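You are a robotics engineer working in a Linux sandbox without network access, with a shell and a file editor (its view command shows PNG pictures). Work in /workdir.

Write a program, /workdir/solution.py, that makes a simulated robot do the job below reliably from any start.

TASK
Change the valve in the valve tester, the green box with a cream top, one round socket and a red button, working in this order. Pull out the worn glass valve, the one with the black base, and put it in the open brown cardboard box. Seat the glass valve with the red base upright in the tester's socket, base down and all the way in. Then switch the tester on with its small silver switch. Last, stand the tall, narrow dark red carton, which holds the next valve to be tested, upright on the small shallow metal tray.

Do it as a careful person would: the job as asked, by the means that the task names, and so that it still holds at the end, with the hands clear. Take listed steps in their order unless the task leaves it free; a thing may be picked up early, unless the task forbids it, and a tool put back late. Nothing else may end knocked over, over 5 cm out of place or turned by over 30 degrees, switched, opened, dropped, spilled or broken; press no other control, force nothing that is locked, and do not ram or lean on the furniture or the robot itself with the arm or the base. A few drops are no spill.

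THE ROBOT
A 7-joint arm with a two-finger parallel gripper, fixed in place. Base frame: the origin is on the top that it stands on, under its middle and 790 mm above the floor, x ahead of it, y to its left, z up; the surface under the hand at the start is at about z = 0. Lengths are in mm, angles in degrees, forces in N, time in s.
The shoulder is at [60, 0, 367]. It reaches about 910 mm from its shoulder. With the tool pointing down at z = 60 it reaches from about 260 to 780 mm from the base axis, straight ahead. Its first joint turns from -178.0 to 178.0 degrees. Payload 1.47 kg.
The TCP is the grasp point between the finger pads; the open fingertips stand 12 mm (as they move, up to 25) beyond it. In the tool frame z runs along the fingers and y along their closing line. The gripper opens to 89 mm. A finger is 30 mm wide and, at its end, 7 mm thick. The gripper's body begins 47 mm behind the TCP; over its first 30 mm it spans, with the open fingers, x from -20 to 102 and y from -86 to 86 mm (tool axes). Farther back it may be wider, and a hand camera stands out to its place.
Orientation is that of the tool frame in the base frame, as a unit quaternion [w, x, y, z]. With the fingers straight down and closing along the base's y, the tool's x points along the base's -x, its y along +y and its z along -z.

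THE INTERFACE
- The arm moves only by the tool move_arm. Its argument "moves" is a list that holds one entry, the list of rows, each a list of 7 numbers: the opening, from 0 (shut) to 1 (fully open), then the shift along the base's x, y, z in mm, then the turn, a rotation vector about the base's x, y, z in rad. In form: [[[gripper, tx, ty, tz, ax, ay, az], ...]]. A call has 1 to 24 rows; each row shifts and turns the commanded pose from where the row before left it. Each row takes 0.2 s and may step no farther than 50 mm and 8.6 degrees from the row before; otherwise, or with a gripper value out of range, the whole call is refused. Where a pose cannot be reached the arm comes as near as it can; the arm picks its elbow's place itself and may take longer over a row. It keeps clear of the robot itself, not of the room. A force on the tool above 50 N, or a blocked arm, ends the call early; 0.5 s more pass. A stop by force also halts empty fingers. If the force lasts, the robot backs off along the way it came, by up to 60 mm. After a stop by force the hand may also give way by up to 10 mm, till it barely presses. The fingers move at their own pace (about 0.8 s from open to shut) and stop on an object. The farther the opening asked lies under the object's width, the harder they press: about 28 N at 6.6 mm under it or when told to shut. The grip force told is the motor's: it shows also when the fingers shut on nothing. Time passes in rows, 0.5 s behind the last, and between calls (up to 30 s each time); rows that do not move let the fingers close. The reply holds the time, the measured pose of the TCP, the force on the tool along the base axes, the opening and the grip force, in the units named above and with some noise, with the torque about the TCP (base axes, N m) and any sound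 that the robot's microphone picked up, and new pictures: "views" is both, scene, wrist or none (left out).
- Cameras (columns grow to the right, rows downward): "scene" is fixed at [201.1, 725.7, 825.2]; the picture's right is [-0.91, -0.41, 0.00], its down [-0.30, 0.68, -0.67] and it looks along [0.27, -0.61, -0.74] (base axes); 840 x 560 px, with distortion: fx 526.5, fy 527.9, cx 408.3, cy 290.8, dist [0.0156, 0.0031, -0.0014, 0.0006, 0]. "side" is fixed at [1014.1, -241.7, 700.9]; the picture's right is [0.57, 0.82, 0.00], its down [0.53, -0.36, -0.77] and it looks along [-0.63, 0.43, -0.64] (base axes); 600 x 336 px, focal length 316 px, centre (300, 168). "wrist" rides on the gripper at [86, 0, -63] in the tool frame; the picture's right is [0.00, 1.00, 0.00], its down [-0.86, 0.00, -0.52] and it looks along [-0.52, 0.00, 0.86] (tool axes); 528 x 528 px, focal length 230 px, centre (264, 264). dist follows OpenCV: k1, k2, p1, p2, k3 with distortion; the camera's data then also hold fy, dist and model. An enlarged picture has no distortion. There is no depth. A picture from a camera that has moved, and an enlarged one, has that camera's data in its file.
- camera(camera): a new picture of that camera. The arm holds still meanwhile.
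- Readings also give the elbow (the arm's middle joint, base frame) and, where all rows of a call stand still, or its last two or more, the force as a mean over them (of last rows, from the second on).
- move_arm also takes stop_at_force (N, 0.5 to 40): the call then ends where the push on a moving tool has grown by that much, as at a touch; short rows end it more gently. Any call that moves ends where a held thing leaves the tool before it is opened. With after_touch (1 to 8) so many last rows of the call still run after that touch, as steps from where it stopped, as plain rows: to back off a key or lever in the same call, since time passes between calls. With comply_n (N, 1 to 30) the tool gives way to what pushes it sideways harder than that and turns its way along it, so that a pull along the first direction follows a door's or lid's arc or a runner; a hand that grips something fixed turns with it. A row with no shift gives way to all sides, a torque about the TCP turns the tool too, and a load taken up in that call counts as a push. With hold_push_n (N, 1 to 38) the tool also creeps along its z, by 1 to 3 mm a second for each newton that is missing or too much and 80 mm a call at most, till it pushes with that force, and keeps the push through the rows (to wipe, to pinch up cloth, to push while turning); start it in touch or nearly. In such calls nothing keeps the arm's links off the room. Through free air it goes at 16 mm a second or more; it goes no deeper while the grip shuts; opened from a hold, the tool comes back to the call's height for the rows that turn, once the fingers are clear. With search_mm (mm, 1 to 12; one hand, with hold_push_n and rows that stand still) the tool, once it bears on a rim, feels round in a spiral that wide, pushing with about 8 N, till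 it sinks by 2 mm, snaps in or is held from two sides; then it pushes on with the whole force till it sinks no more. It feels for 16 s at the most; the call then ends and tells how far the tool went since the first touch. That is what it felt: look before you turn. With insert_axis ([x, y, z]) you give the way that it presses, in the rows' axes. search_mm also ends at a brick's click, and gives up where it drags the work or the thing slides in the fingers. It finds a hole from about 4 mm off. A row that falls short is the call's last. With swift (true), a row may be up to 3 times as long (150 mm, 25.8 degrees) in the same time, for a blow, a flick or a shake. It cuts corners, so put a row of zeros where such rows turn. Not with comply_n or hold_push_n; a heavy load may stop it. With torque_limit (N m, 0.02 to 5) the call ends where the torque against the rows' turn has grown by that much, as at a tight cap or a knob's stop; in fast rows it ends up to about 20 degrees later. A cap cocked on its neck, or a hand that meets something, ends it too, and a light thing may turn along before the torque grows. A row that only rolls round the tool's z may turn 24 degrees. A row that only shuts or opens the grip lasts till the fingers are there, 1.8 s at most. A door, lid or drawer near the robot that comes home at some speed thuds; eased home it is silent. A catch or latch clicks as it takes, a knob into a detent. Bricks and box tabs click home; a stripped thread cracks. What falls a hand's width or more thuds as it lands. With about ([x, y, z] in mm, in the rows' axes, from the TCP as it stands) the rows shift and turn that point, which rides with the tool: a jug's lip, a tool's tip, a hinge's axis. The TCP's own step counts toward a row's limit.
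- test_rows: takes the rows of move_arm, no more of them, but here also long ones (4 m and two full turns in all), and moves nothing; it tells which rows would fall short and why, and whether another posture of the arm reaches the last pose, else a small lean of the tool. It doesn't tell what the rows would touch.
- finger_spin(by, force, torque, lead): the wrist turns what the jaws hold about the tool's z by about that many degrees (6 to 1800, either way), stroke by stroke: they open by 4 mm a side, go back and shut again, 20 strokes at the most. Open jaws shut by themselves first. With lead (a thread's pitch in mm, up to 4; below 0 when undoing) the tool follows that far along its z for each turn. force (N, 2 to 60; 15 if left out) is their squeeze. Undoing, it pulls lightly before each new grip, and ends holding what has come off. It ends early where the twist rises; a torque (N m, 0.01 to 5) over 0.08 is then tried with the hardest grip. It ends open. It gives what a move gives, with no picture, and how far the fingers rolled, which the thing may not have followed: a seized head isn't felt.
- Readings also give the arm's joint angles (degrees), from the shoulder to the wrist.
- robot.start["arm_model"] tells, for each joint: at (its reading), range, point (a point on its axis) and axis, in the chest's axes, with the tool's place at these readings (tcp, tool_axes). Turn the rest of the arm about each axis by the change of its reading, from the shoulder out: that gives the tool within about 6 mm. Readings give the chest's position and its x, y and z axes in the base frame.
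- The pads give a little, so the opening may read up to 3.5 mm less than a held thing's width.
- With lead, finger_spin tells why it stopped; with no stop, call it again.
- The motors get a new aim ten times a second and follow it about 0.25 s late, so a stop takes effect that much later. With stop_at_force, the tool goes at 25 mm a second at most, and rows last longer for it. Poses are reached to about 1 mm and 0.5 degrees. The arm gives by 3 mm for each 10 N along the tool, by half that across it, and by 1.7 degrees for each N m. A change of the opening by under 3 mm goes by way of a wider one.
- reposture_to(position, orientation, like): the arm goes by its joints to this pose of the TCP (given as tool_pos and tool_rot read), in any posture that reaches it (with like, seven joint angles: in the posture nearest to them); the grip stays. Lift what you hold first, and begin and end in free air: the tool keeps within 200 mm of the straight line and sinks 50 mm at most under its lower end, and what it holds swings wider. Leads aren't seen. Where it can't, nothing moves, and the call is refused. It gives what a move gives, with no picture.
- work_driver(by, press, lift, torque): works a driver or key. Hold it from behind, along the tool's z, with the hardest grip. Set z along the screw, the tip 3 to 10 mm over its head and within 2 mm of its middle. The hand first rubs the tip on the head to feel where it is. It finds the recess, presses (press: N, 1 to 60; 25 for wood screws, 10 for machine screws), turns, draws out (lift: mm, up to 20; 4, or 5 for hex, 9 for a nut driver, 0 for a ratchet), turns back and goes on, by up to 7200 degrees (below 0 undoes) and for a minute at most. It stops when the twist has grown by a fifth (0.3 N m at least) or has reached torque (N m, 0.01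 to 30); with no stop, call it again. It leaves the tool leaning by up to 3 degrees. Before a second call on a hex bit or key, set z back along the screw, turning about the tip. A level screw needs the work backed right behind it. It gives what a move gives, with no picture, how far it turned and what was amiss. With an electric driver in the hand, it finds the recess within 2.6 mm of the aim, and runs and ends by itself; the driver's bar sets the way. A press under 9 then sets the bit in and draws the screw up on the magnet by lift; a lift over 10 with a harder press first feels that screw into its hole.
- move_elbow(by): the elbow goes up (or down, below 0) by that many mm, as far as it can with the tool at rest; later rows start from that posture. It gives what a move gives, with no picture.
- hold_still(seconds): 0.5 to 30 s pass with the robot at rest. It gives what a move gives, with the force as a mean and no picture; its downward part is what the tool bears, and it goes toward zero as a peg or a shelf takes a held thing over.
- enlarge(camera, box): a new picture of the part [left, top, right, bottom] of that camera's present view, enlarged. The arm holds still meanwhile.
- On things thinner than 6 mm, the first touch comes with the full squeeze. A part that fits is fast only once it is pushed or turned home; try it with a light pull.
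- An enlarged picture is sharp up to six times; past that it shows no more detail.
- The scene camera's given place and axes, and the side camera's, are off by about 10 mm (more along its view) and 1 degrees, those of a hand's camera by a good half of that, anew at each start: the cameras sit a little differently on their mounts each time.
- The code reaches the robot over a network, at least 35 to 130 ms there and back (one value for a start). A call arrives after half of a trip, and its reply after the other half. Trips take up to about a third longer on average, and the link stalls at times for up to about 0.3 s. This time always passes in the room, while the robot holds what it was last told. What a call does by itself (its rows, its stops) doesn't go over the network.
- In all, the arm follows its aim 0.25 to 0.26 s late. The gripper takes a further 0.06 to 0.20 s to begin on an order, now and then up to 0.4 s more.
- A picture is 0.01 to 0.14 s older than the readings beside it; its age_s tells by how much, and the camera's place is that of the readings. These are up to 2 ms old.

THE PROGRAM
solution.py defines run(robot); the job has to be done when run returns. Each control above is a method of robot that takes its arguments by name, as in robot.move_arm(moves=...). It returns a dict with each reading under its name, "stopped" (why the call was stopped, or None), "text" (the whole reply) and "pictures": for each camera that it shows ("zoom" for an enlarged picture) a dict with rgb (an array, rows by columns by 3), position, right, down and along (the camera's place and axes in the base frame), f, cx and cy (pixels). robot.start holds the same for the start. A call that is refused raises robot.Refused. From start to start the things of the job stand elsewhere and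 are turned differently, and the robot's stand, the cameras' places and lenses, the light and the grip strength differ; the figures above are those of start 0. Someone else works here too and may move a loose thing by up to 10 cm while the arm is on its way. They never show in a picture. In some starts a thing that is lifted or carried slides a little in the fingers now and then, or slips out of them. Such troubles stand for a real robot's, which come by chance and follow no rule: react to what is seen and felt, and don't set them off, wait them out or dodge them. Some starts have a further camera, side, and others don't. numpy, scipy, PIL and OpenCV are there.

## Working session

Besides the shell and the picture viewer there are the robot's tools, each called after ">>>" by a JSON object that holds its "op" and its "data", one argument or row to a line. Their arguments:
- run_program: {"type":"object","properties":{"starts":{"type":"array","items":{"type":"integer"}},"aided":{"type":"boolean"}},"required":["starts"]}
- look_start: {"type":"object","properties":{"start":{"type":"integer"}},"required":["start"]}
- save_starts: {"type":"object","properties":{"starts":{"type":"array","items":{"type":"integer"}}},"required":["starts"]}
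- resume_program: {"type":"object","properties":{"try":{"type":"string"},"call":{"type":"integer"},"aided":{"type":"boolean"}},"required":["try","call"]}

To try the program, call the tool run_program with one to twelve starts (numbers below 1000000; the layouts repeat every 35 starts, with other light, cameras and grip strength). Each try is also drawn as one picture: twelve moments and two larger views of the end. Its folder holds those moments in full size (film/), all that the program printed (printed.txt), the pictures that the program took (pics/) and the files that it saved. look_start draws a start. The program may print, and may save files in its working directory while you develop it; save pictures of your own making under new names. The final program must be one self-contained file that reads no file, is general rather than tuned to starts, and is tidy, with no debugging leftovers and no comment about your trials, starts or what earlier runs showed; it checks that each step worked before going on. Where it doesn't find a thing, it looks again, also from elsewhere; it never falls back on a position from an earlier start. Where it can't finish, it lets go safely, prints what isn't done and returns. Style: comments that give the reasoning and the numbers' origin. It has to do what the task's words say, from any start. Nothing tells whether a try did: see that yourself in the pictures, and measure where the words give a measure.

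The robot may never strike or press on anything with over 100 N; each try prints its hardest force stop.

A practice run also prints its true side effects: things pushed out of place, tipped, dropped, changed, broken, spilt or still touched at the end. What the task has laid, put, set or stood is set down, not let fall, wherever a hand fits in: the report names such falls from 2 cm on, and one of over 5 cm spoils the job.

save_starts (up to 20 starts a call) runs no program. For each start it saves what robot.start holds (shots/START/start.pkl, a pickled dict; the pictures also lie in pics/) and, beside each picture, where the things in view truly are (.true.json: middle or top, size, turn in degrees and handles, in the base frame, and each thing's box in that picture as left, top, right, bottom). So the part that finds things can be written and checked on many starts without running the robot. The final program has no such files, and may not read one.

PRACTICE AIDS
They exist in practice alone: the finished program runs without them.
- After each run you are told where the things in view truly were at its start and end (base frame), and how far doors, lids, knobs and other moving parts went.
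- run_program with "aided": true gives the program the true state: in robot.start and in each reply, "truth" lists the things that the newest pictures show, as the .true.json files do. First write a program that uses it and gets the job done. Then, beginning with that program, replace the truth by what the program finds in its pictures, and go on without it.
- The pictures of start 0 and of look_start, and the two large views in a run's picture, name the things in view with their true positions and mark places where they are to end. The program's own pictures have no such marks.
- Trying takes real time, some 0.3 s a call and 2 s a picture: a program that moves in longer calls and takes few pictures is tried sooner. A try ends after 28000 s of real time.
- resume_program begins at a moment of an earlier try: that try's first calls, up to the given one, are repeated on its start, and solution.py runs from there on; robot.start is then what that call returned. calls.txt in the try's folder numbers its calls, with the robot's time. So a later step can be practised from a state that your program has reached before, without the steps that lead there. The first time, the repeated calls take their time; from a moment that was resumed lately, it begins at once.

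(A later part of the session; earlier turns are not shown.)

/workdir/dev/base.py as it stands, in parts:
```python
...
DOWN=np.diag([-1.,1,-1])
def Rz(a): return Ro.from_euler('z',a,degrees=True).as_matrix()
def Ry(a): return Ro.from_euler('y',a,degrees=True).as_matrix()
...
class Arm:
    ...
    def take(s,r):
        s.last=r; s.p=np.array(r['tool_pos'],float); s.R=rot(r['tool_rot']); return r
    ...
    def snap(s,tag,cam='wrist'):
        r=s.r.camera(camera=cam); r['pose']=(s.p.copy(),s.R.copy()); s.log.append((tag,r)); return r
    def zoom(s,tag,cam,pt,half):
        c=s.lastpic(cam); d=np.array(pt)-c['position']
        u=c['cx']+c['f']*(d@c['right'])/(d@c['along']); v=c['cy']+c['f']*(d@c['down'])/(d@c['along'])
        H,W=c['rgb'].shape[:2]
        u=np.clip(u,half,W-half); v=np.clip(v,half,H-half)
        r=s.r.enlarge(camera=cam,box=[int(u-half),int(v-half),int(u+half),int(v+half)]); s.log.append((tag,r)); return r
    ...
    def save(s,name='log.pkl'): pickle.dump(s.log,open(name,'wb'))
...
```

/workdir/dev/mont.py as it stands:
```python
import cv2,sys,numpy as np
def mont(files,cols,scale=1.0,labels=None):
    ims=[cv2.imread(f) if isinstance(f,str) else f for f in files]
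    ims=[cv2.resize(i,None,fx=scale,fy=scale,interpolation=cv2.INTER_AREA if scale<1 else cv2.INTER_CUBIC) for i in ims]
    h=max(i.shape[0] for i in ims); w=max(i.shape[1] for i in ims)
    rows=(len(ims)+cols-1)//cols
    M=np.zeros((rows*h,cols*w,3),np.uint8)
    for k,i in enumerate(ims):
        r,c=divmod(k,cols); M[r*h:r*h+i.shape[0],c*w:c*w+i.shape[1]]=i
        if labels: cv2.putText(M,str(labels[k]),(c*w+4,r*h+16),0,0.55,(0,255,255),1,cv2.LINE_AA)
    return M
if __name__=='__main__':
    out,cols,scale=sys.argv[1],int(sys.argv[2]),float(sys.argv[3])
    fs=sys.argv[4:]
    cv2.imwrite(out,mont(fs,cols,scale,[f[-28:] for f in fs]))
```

View /workdir/tmp/m1.png

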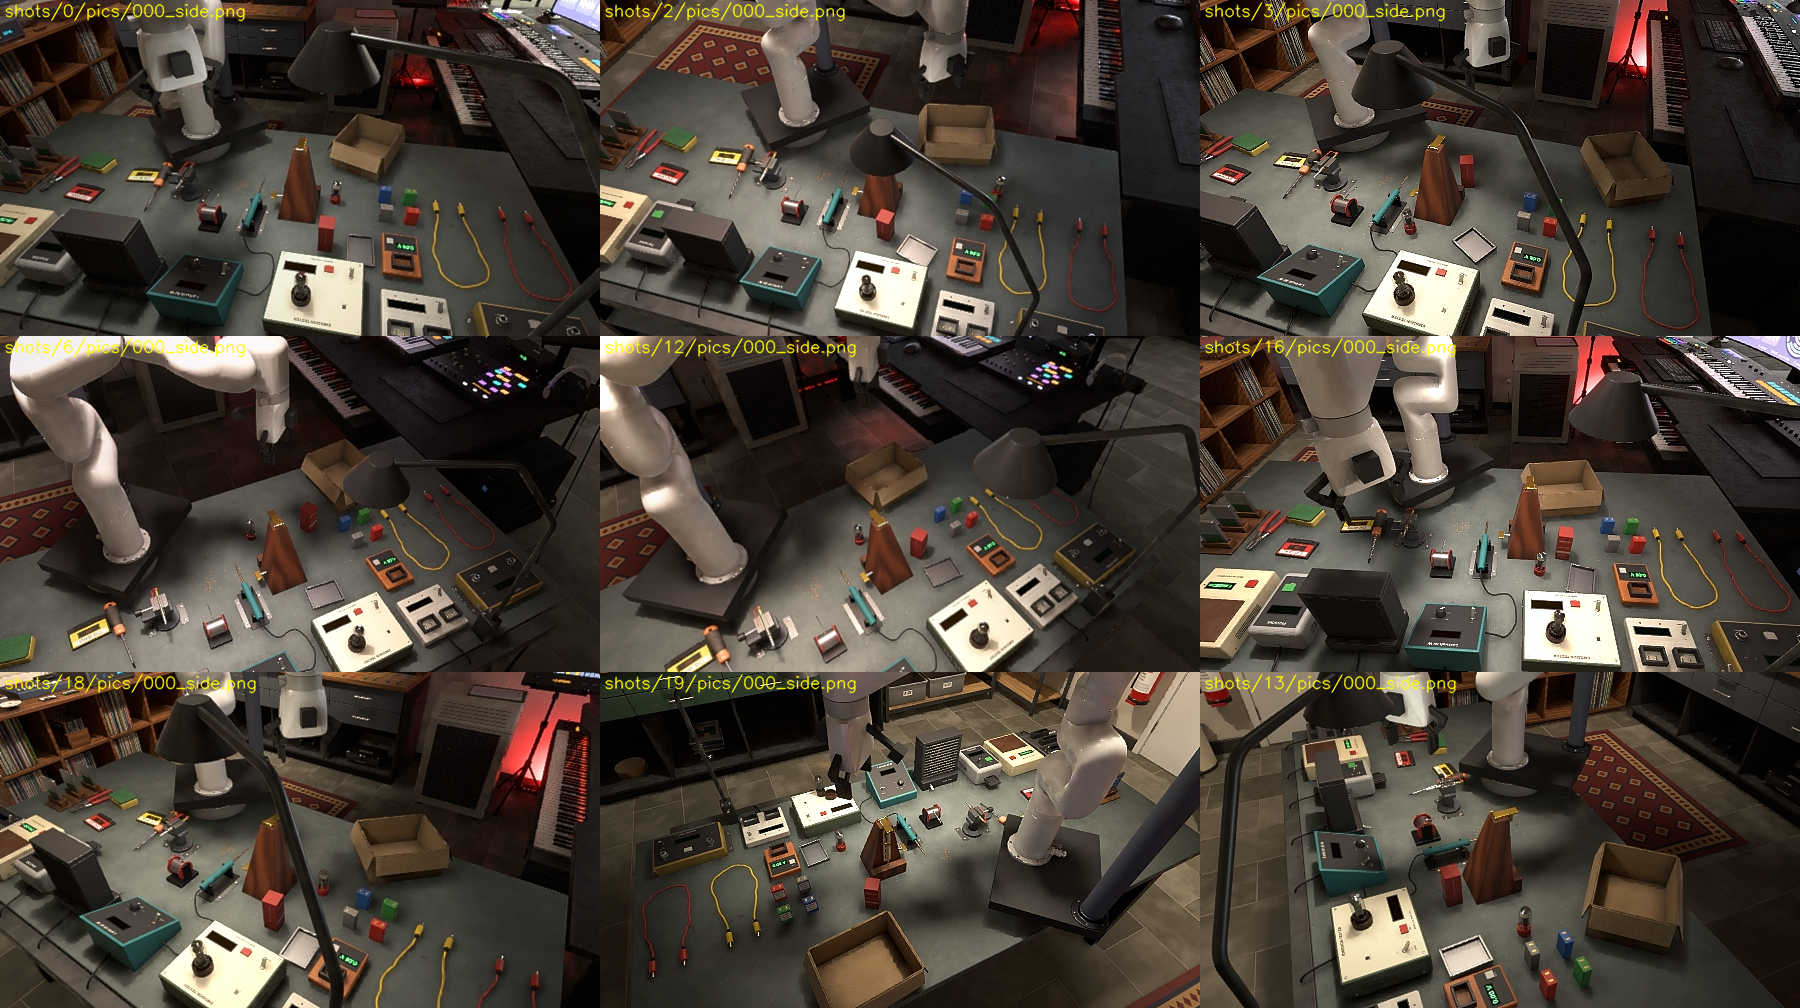

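View /workdir/tmp/m2.png

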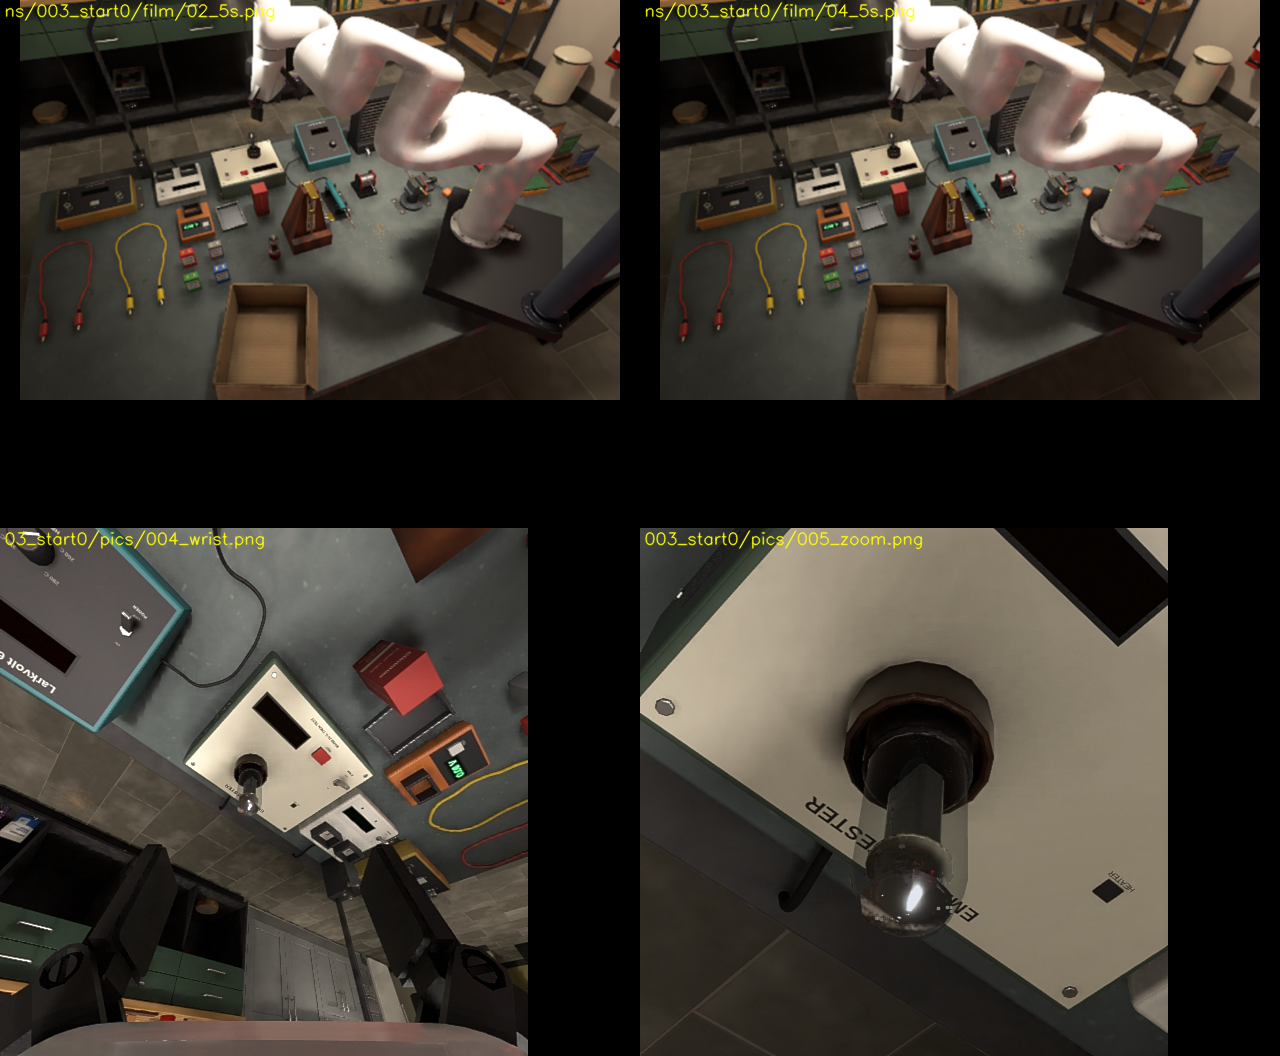

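```bash
cd /workdir; cat > dev/lamp.py <<'E'
import pickle,numpy as np,cv2
from scipy.optimize import least_squares
np.set_printoptions(precision=1,suppress=True)
def cam(i,c='side'): return pickle.load(open(f'shots/{i}/start.pkl','rb'))['pictures'][c]
def proj(c,P):
    d=np.atleast_2d(P)-c['position']; z=d@c['along']
    return np.stack([c['cx']+c['f']*(d@c['right'])/z,c['cy']+c['f']*(d@c['down'])/z],-1)
def tri(obs):
    r=least_squares(lambda P:np.concatenate([proj(cam(i),P)[0]-uv for i,uv in obs]),[700,0,500.]); print(r.x,r.fun); return r.x
top=tri([(0,(335,32)),(3,(188,47)),(6,(383,120)),(12,(427,97)),(18,(190,27))])
tri([(0,(565,70)),(3,(315,120)),(6,(520,128)),(12,(592,95)),(18,(262,98))])
tri([(3,(388,278)),(6,(556,190)),(13,(22,275))])
tri([(2,(281,127)),(16,(420,39))])
ims=[]
for i in (0,3,6,12,18,13):
    c=cam(i); im=cv2.resize(c['rgb'][...,::-1].copy(),None,fx=1.5,fy=1.5); im=cv2.convertScaleAbs(im,alpha=1.8)
    for z,r in ((top[2],22),(top[2]-65,60)):
        a=np.linspace(0,6.3,40); P=np.stack([top[0]+r*np.cos(a),top[1]+r*np.sin(a),0*a+z],1)
        cv2.polylines(im,[(proj(c,P)*1.5).astype(np.int32)],False,(0,255,0))
    ims.append(im)
import sys; sys.path.insert(0,'dev'); from mont import mont
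cv2.imwrite('tmp/m1.png',mont(ims,2))
E
python3 dev/lamp.py
```

```text
[710.2  18.9 577.5] [ 0.3  3.1 -4.1 -0.1 -0.2 -1.1  1.4  3.1  5.  -4.4]
[933.   77.5 584. ] [-5.4 14.8 -8.  -6.4  3.4 -5.2  8.7 -4.9  8.6 -3.5]
[1034.1  109.3  439. ] [-9.7 -9.8 -4.8 -7.9 -5.  12.4]
[667.4 -13.2 573.1] [ 1.4  2.  -1.3 -1.4]
```

View /workdir/tmp/m1.png

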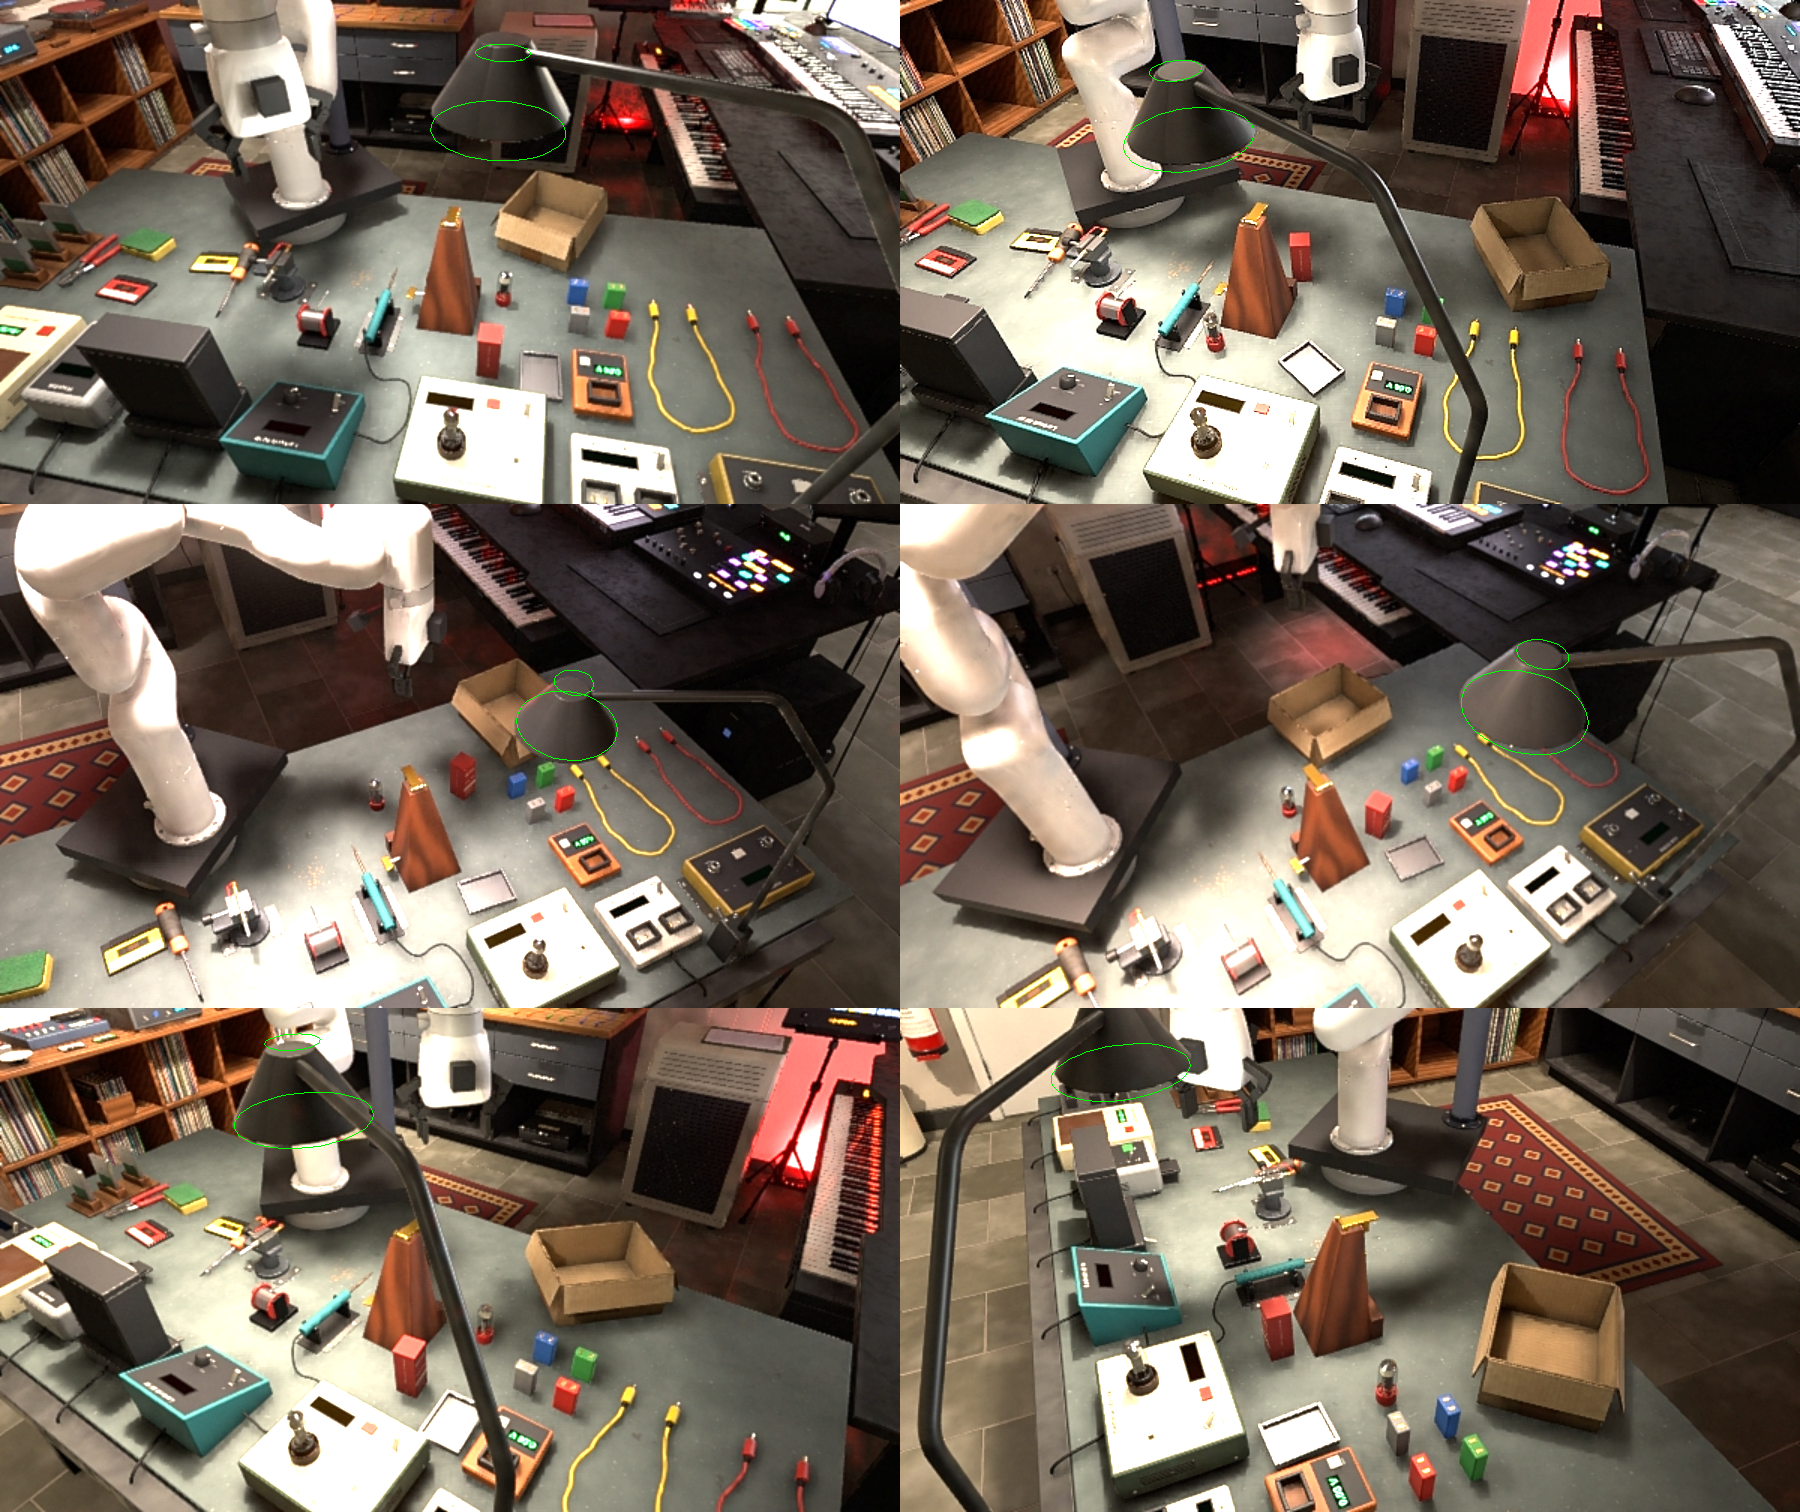

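```bash
cd /workdir; cat >> dev/base.py <<'E'

def rv(w): return Ro.from_rotvec(w).as_matrix()
class Kin:
    def __init__(s,start):
        m=start['arm_model']; s.at=np.array(m['at']); s.rng=np.array(m['range'])
        C=np.array(start['chest axes']).T; c=np.array(start['chest position'])
        s.pt=np.array(m['point'])@C.T+c; s.ax=np.array(m['axis'])@C.T; s.ax/=np.linalg.norm(s.ax,axis=1)[:,None]
        s.tcp=C@np.array(m['tcp'])+c; s.T=C@np.array(m['tool_axes']).T
    def fk(s,q):
        R=np.eye(3); t=np.zeros(3); P=[];A=[];F=[]
        for i in range(7):
            P.append(R@s.pt[i]+t); A.append(R@s.ax[i])
            Ri=rv(s.ax[i]*np.radians(q[i]-s.at[i])); t=t+R@(s.pt[i]-Ri@s.pt[i]); R=R@Ri
        return R@s.tcp+t,R@s.T,np.array(P),np.array(A)
    def ik(s,p,R,q0=None):
        h=np.degrees(np.arctan2(p[1],p[0]-60))
        if q0 is None:
            yaw=np.degrees(np.arctan2(R[1,0],R[0,0]))
            q0=[h,20,0,90,0,70,(h-yaw+180)%360-180]
        q=np.array(q0,float); q[2]=0; free=[0,1,3,4,5,6]
        for it in range(60):
            t,T,P,A=s.fk(q); e=np.r_[p-t,200*Ro.from_matrix(R@T.T).as_rotvec()]
            if np.linalg.norm(e)<0.05: break
            J=np.c_[np.cross(A,t-P),200*A].T[:,free]
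            d=np.degrees(np.linalg.solve(J.T@J+25*np.eye(6),J.T@e)); d*=min(1,15/np.abs(d).max())
            q[free]+=d
        return q,np.linalg.norm(e)
def quat(R):
    x,y,z,w=Ro.from_matrix(R).as_quat(); return [float(w),float(x),float(y),float(z)]
def pose(p,spin,lean=0):
    # spin 0: camera on the far side; heading from the first joint
    h=np.degrees(np.arctan2(p[1],p[0]-60))
    return Rz(h)@Ry(-lean)@Rz(180+spin)@DOWN
E
python3 - <<'E'
import sys; sys.path.insert(0,'/workdir/dev')
from base import *
s=pickle.load(open('/workdir/shots/0/start.pkl','rb')); k=Kin(s)
print(k.fk([0]*7))
print(k.fk([-116.4, -70.1, 93.9, 90.3, 70.3, 86.5, 144.6])[0])
for p,sp,l in [((732,-53,125),0,0),((732,-53,125),90,15),((767,-17,125),-90,15),((767,-17,200),0,20),((788,103,80),0,20),((560,580,70),0,20),((322,342,60),0,0),((333,217,60),0,0),((333,217,300),0,0)]:
    print(p,sp,l,k.ik(np.array(p,float),pose(p,sp,l)))
L=pickle.load(open('/workdir/runs/003_start0/log.pkl','rb'))
for t,r in L:
    if 'pose' in r:
        p,R=r['pose']; w=r['pictures']['wrist']; print(t,R.T@(w['position']-p),R.T@w['along']*100,w['age_s'])
E
cat > solution.py <<'E'
import sys; sys.path.insert(0,'/workdir/dev')
from base import *
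def run(robot):
    a=Arm(robot); k=Kin(robot.start)
    def go(p,sp,l): a.go(p,pose(p,sp,l)); print('    planar',k.ik(np.array(p,float),pose(p,sp,l))[0],'elbow',a.last['elbow'])
    p=np.array([400,100,380.]); R=pose(p,0,0); q,e=k.ik(p,R)
    r=a.take(robot.reposture_to(position=list(p),orientation=quat(R),like=list(map(float,q)))); print(r['text'])
    a.snap('s0')
    go([560,330,330],0,10); a.snap('s1')
    go([560,330,330],80,10); a.snap('s2')
    go([560,330,330],-80,10); a.snap('s3')
    go([560,330,330],0,10)
    go([680,260,210],0,20); a.snap('s4')
    go([760,80,200],0,20); a.snap('t0'); a.zoom('t0z','wrist',[751,70,70],44)
    a.snap('sc','scene'); a.snap('sd','side')
    go([740,-30,200],0,20); a.snap('t1'); a.zoom('t1z','wrist',[732,-53,90],80)
    go([740,-30,200],90,20); a.snap('t2'); a.zoom('t2z','wrist',[732,-53,90],80)
    go([740,30,200],-90,20); a.snap('t3'); a.zoom('t3z','wrist',[751,70,70],44)
    a.snap('sc','scene'); a.snap('sd','side')
    go([680,260,210],0,20)
    go([540,270,170],0,0); a.snap('v0'); a.zoom('v0z','wrist',[515,224,40],60)
    go([420,450,250],0,0); a.snap('b0')
    go([300,300,300],0,0); a.snap('b1')
    a.save()
E
```

```text
(array([ -40.92,   -0.22, 1249.15]), array([[-1.,  0.,  0.],
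       [-0., -1., -0.],
       [ 0., -0.,  1.]]), array([[  60.1 ,   -0.18,  366.9 ],
       [  60.1 ,   -0.18,  366.9 ],
       [  60.11,   -0.16,  659.92],
       [ 112.62,   -0.14,  659.88],
       [  35.11,   -0.23, 1002.35],
       [  35.11,   -0.23, 1002.35],
       [ -40.92,   -0.21, 1099.35]]), array([[ 0.,  0.,  1.],
       [-0.,  1.,  0.],
       [ 0.,  0.,  1.],
       [-0.,  1., -0.],
       [ 0., -0.,  1.],
       [-0.,  1., -0.],
       [ 0., -0.,  1.]]))
[639.71 112.18 220.07]
(732, -53, 125) 0 0 (array([-4.52, 54.46,  0.  , 68.74,  0.01, 56.8 ,  0.  ]), np.float64(0.008639725343229761))
(732, -53, 125) 90 15 (array([ -4.52,  44.86,   0.  ,  91.4 ,   0.01,  28.74, -89.99]), np.float64(0.0002642207142195237))
(767, -17, 125) -90 15 (array([-1.38, 51.01,  0.  , 80.09,  0.01, 33.9 , 90.01]), np.float64(0.00033835753256088847))
(767, -17, 200) 0 20 (array([-1.38, 41.15,  0.  , 86.35,  0.  , 32.49,  0.01]), np.float64(0.023270842632865846))
(788, 103, 80) 0 20 (array([ 8.05, 59.79,  0.  , 74.38,  0.01, 25.83,  0.01]), np.float64(0.03583047783743542))
(560, 580, 70) 0 20 (array([49.23, 68.62,  0.  , 59.22,  0.01, 32.16,  0.01]), np.float64(0.0016659334340932772))
(322, 342, 60) 0 0 (array([ 52.55,  25.73,   0.  , 136.11,   0.02,  18.16,   0.  ]), np.float64(0.00012413701189529545))
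(333, 217, 60) 0 0 (array([ 38.5 ,  17.36,   0.  , 152.75,   0.03,   9.89,   0.  ]), np.float64(0.00014033271175489166))
(333, 217, 300) 0 0 (array([ 38.49, -21.83,   0.  , 143.12,   0.  ,  58.72,   0.03]), np.float64(0.024148946047708276))
over [ 85.52   0.49 -62.8 ] [-51.67   0.02  85.61] 0.04
a [ 85.49   0.8  -63.48] [-51.69  -0.17  85.6 ] 0.041
b [ 85.25  -0.17 -64.07] [-51.7   -0.28  85.59] 0.048
c [ 85.06   0.7  -63.93] [-51.61  -0.01  85.65] 0.032
d [ 86.13  -0.23 -63.18] [-51.67  -0.42  85.62] 0.026
```

>>> {"op": "run_program", "data": {
  "starts": [0],
  "aided": true
}}

```text
start 0: the program ran to its end; ended at 42 s after 35 calls; force stops 0; side effects: none; picture: runs/004_start0/film.png
truly, at the start (base frame, mm): power valve middle [732.0, -53.0, 105.0], turned -45.0 degrees; mailing carton middle [406.0, 449.0, 50.0], turned -66.0 degrees; power valve middle [515.0, 224.0, 41.0], turned -153.0 degrees; valve tester socket top [732.0, -53.0, 63.0], turned -135.0 degrees; valve tester power switch middle [753.0, 68.0, 72.0], turned to -0.0 degrees (shut 0.0, open 50.0); boxed power valve middle [625.0, 99.0, 48.0], turned 45.0 degrees; parts tray middle [691.0, 161.0, 7.0], turned -42.0 degrees; metronome pendulum catch middle [446.0, 148.0, 202.0], turned to -0.0 degrees (shut 0.0, open 70.0); soldering station heat knob middle [527.0, -209.0, 62.0], turned to 0.0 degrees (shut 0.0, open 270.0); jack plug with its wire hooked on middle [235.0, -128.0, 88.0], turned -135.0 degrees; soldering iron middle [412.0, 13.0, 43.0], turned -135.0 degrees; fume extractor fan wheel middle [432.0, -346.0, 115.0], turned to 0.0 degrees (shut 0.0, open 360.0); soldering station power switch middle [577.0, -155.0, 64.0], turned to -0.0 degrees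 (shut 0.0, open 50.0); solder wire dispenser middle [371.0, -102.0, 31.0], turned -135.0 degrees; metronome pendulum middle [440.0, 154.0, 131.0], turned to 0.0 degrees (shut -28.0, open 28.0); spring vice sprung jaw middle [218.0, -135.0, 77.0], slid to 0.5 (shut 0.0, open 16.0)
truly, at the end (base frame, mm): power valve middle [732.0, -53.0, 105.0], turned -45.0 degrees; mailing carton middle [406.0, 449.0, 50.0], turned -66.0 degrees; power valve middle [515.0, 224.0, 41.0], turned -153.0 degrees; valve tester socket top [732.0, -53.0, 63.0], turned -135.0 degrees; valve tester power switch middle [753.0, 68.0, 72.0], turned to -0.0 degrees (shut 0.0, open 50.0); boxed power valve middle [625.0, 99.0, 48.0], turned 45.0 degrees; parts tray middle [691.0, 161.0, 7.0], turned -42.0 degrees; metronome pendulum catch middle [446.0, 148.0, 202.0], turned to -0.0 degrees (shut 0.0, open 70.0); metronome pendulum middle [440.0, 154.0, 131.0], turned to 0.0 degrees (shut -28.0, open 28.0); metronome middle [471.0, 123.0, 105.0], turned -135.0 degrees; metronome winding key middle [424.0, 71.0, 40.0], turned to -0.0 degrees (shut 0.0, open 360.0); radio microphone pack middle [597.0, 343.0, 28.0], turned -135.0 degrees; soldering iron middle [412.0, 13.0, 43.0], turned -135.0 degrees; radio microphone pack middle [650.0, 290.0, 28.0], turned -135.0 degrees
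truly, parts that move: valve tester power switch turns from 0 (shut) to 50 (open) degrees: -0 at the start, -0 to -0 on the way, -0 at the end; metronome pendulum catch turns from 0 (shut) to 70 (open) degrees: -0 at the start, -0 to -0 on the way, -0 at the end; soldering station heat knob turns from 0 (shut) to 270 (open) degrees: 0 at the start, 0 to 0 on the way, 0 at the end; fume extractor fan wheel turns from 0 (shut) to 360 (open) degrees: 0 at the start, 0 to 0 on the way, 0 at the end; soldering station power switch turns from 0 (shut) to 50 (open) degrees: -0 at the start, -0 to -0 on the way, -0 at the end; metronome pendulum turns from -28 (shut) to 28 (open) degrees: 0 at the start, 0 to 0 on the way, 0 at the end; spring vice sprung jaw slides from 0 (shut) to 16 (open) mm: 0.5 at the start, 0.5 to 0.5 on the way, 0.5 at the end; metronome winding key turns from 0 (shut) to 360 (open) degrees: -0 at the start, -0 to -0 on the way, -0 at the end
7 -0.15] F [-0.5, 0.9, -0.7] q [14.5, 18.7, 22.0, 96.8, -8.6, 56.2, -74.5] t 10.3
    planar [ 33.42  17.35   0.    97.08   0.    55.57 -79.99] elbow [191.9, 55.2, 626.4]
go [560 330 330] err [ 1.2  0.7 -0.1] [-0.09  0.15  0.38] F [0.7, -0.1, -0.2] q [31.8, 17.6, 1.9, 96.9, -0.9, 55.5, 81.0] t 15.3
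    planar [33.42 17.35  0.   97.08  0.   55.57 80.01] elbow [180.6, 75.6, 631.4]
go [560 330 330] err [ 0.5 -0.6 -1. ] [ 0.3  -0.09 -0.26] F [-0.9, 0.6, 0.2] q [22.8, 17.9, 12.1, 96.9, -4.8, 55.8, 2.8] t 18.2
    planar [33.42 17.35  0.   97.08  0.   55.57  0.01] elbow [179.5, 65.2, 627.4]
go [680 260 210] err [-1.7 -1.4 -0.9] [ 0.12 -0.01  0.17] F [0.6, -0.4, -0.8] q [19.3, 33.6, 3.8, 97.7, -4.3, 28.9, 2.9] t 20.0
    planar [22.75 33.79  0.   97.04  0.   29.17  0.01] elbow [255.0, 72.2, 583.1]
go [760  80 200] err [1.4 1.1 2.1] [-0.13  0.07 -0.02] F [0.3, 1.1, 0.1] q [6.6, 40.7, 0.0, 86.8, 0.2, 32.4, -0.2] t 21.7
    planar [ 6.51 40.64  0.   87.23  0.   32.12  0.01] elbow [290.6, 25.4, 556.1]
go [740 -30 200] err [-0.7  0.6 -1.1] [-0.04  0.06 -0.32] F [-1.1, 1.0, -0.2] q [-0.8, 36.2, -2.0, 95.2, 2.6, 28.6, -2.1] t 23.4
    planar [-2.53 36.21  0.   94.82  0.   28.96  0.01] elbow [273.5, -4.5, 572.3]
go [740 -30 200] err [ 1.7 -0.3 -0.5] [0.11 0.12 0.13] F [0.1, 0.2, 1.2] q [-16.2, 37.8, 16.0, 93.9, -17.9, 30.3, -78.6] t 26.7
    planar [ -2.53  36.21   0.    94.82   0.    28.96 -89.99] elbow [275.8, -46.9, 569.1]
go [740  30 200] err [-0.6 -1.9  0.6] [ 0.28 -0.12  0.02] F [-0.3, 0.1, 0.9] q [18.5, 37.8, -18.9, 94.3, 20.2, 30.7, 77.2] t 32.1
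    planar [ 2.52 36.21  0.   94.82  0.   28.97 90.01] elbow [274.1, 50.6, 566.7]
go [680 260 210] err [0.9 0.5 1.4] [-0.04 -0.28  0.02] F [-0.6, -0.5, 0.5] q [18.5, 34.1, 4.9, 96.4, -4.9, 29.9, 3.2] t 36.1
    planar [22.75 33.79  0.   97.04  0.   29.17  0.01] elbow [254.5, 71.1, 580.9]
go [540 270 170] err [-3.6  0.2  1.5] [ 0.36  0.45 -0.19] F [0.2, 0.4, 0.4] q [22.6, 26.2, 7.8, 109.5, -5.5, 44.5, 4.0] t 37.5
    planar [ 29.36  26.66   0.   108.54   0.01  44.8    0.01] elbow [222.6, 72.0, 606.6]
go [420 450 250] err [ 3.9  0.9 -2.8] [ 0.05 -0.1   0.52] F [0.8, -1.2, -0.6] q [36.5, 26.2, 17.3, 96.6, -8.7, 58.6, 5.9] t 39.5
    planar [51.34 24.36  0.   97.57  0.01 58.07  0.01] elbow [191.2, 114.8, 608.6]
go [300 300 300] err [-1.4 -0.7  3.3] [-0.16 -0.2   0.16] F [0.1, 0.4, -0.4] q [31.9, -15.9, 18.3, 136.7, 6.1, 58.6, -4.9] t 41.4
    planar [ 51.35 -14.57   0.   136.76   0.    57.81   0.02] elbow [27.6, -0.3, 663.7]
```

```bash
cd /workdir; cat > dev/showlog.py <<'E'
import sys,pickle,cv2; sys.path.insert(0,'/workdir/dev')
from mont import mont
L=pickle.load(open(sys.argv[1],'rb')); out,cols,scale=sys.argv[2],int(sys.argv[3]),float(sys.argv[4]); pat=sys.argv[5:]
ims=[];lab=[]
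for n,(t,r) in enumerate(L):
    if pat and not any(t.startswith(p) for p in pat): continue
    for c,p in r['pictures'].items(): ims.append(p['rgb'][...,::-1].copy()); lab.append(f'{n} {t}')
cv2.imwrite(out,mont(ims,cols,scale,lab))
E
head -30 runs/004_start0/printed.txt; python3 dev/showlog.py runs/004_start0/log.pkl tmp/m1.png 4 0.9 t v;  python3 dev/showlog.py runs/004_start0/log.pkl tmp/m2.png 4 0.9 s0 s1 s2 s3 s4 b
```

```text
clock: 3.9
tool_pos: [399.6, 100.1, 380.2]
tool_rot: [0.001, 0.99, 0.142, 0.001]
force: [0.3, 0.4, 0.0]
ft_torque: [0.02, 0.0, 0.02]
width: 88.7
grasp_force: 0.1
joint angles: [14.3, -24.2, 1.9, 131.7, 0.7, 72.4, -0.5]
elbow: [-9.3, -17.5, 655.9]
chest position: [0.1, -0.2, 366.9]
chest axes: [[1.0, 0.0, 0.0], [0.0, 1.0, 0.0], [0.0, 0.0, 1.0]]
go [560 330 330] err [ 0.7 -1.1  0.3] [ 0.03 -0.05 -0.06] F [0.3, 0.4, 0.6] q [23.3, 17.6, 11.5, 97.1, -4.3, 55.7, 2.6] t 6.8
    planar [33.42 17.35  0.   97.08  0.   55.57  0.01] elbow [182.8, 62.0, 630.9]
go [560 330 330] err [-1.1  1.  -1. ] [ 0.18 -0.17 -0.15] F [-0.5, 0.9, -0.7] q [14.5, 18.7, 22.0, 96.8, -8.6, 56.2, -74.5] t 10.3
    planar [ 33.42  17.35   0.    97.08   0.    55.57 -79.99] elbow [191.9, 55.2, 626.4]
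go [560 330 330] err [ 1.2  0.7 -0.1] [-0.09  0.15  0.38] F [0.7, -0.1, -0.2] q [31.8, 17.6, 1.9, 96.9, -0.9, 55.5, 81.0] t 15.3
    planar [33.42 17.35  0.   97.08  0.   55.57 80.01] elbow [180.6, 75.6, 631.4]
go [560 330 330] err [ 0.5 -0.6 -1. ] [ 0.3  -0.09 -0.26] F [-0.9, 0.6, 0.2] q [22.8, 17.9, 12.1, 96.9, -4.8, 55.8, 2.8] t 18.2
    planar [33.42 17.35  0.   97.08  0.   55.57  0.01] elbow [179.5, 65.2, 627.4]
go [680 260 210] err [-1.7 -1.4 -0.9] [ 0.12 -0.01  0.17] F [0.6, -0.4, -0.8] q [19.3, 33.6, 3.8, 97.7, -4.3, 28.9, 2.9] t 20.0
    planar [22.75 33.79  0.   97.04  0.   29.17  0.01] elbow [255.0, 72.2, 583.1]
go [760  80 200] err [1.4 1.1 2.1] [-0.13  0.07 -0.02] F [0.3, 1.1, 0.1] q [6.6, 40.7, 0.0, 86.8, 0.2, 32.4, -0.2] t 21.7
    planar [ 6.51 40.64  0.   87.23  0.   32.12  0.01] elbow [290.6, 25.4, 556.1]
go [740 -30 200] err [-0.7  0.6 -1.1] [-0.04  0.06 -0.32] F [-1.1, 1.0, -0.2] q [-0.8, 36.2, -2.0, 95.2, 2.6, 28.6, -2.1] t 23.4
    planar [-2.53 36.21  0.   94.82  0.   28.96  0.01] elbow [273.5, -4.5, 572.3]
go [740 -30 200] err [ 1.7 -0.3 -0.5] [0.11 0.12 0.13] F [0.1, 0.2, 1.2] q [-16.2, 37.8, 16.0, 93.9, -17.9, 30.3, -78.6] t 26.7
    planar [ -2.53  36.21   0.    94.82   0.    28.96 -89.99] elbow [275.8, -46.9, 569.1]
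go [740  30 200] err [-0.6 -1.9  0.6] [ 0.28 -0.12  0.02] F [-0.3, 0.1, 0.9] q [18.5, 37.8, -18.9, 94.3, 20.2, 30.7, 77.2] t 32.1
    planar [ 2.52 36.21  0.   94.82  0.   28.97 90.01] elbow [274.1, 50.6, 566.7]
go [680 260 210] err [0.9 0.5 1.4] [-0.04 -0.28  0.02] F [-0.6, -0.5, 0.5] q [18.5, 34.1, 4.9, 96.4, -4.9, 29.9, 3.2] t 36.1
```

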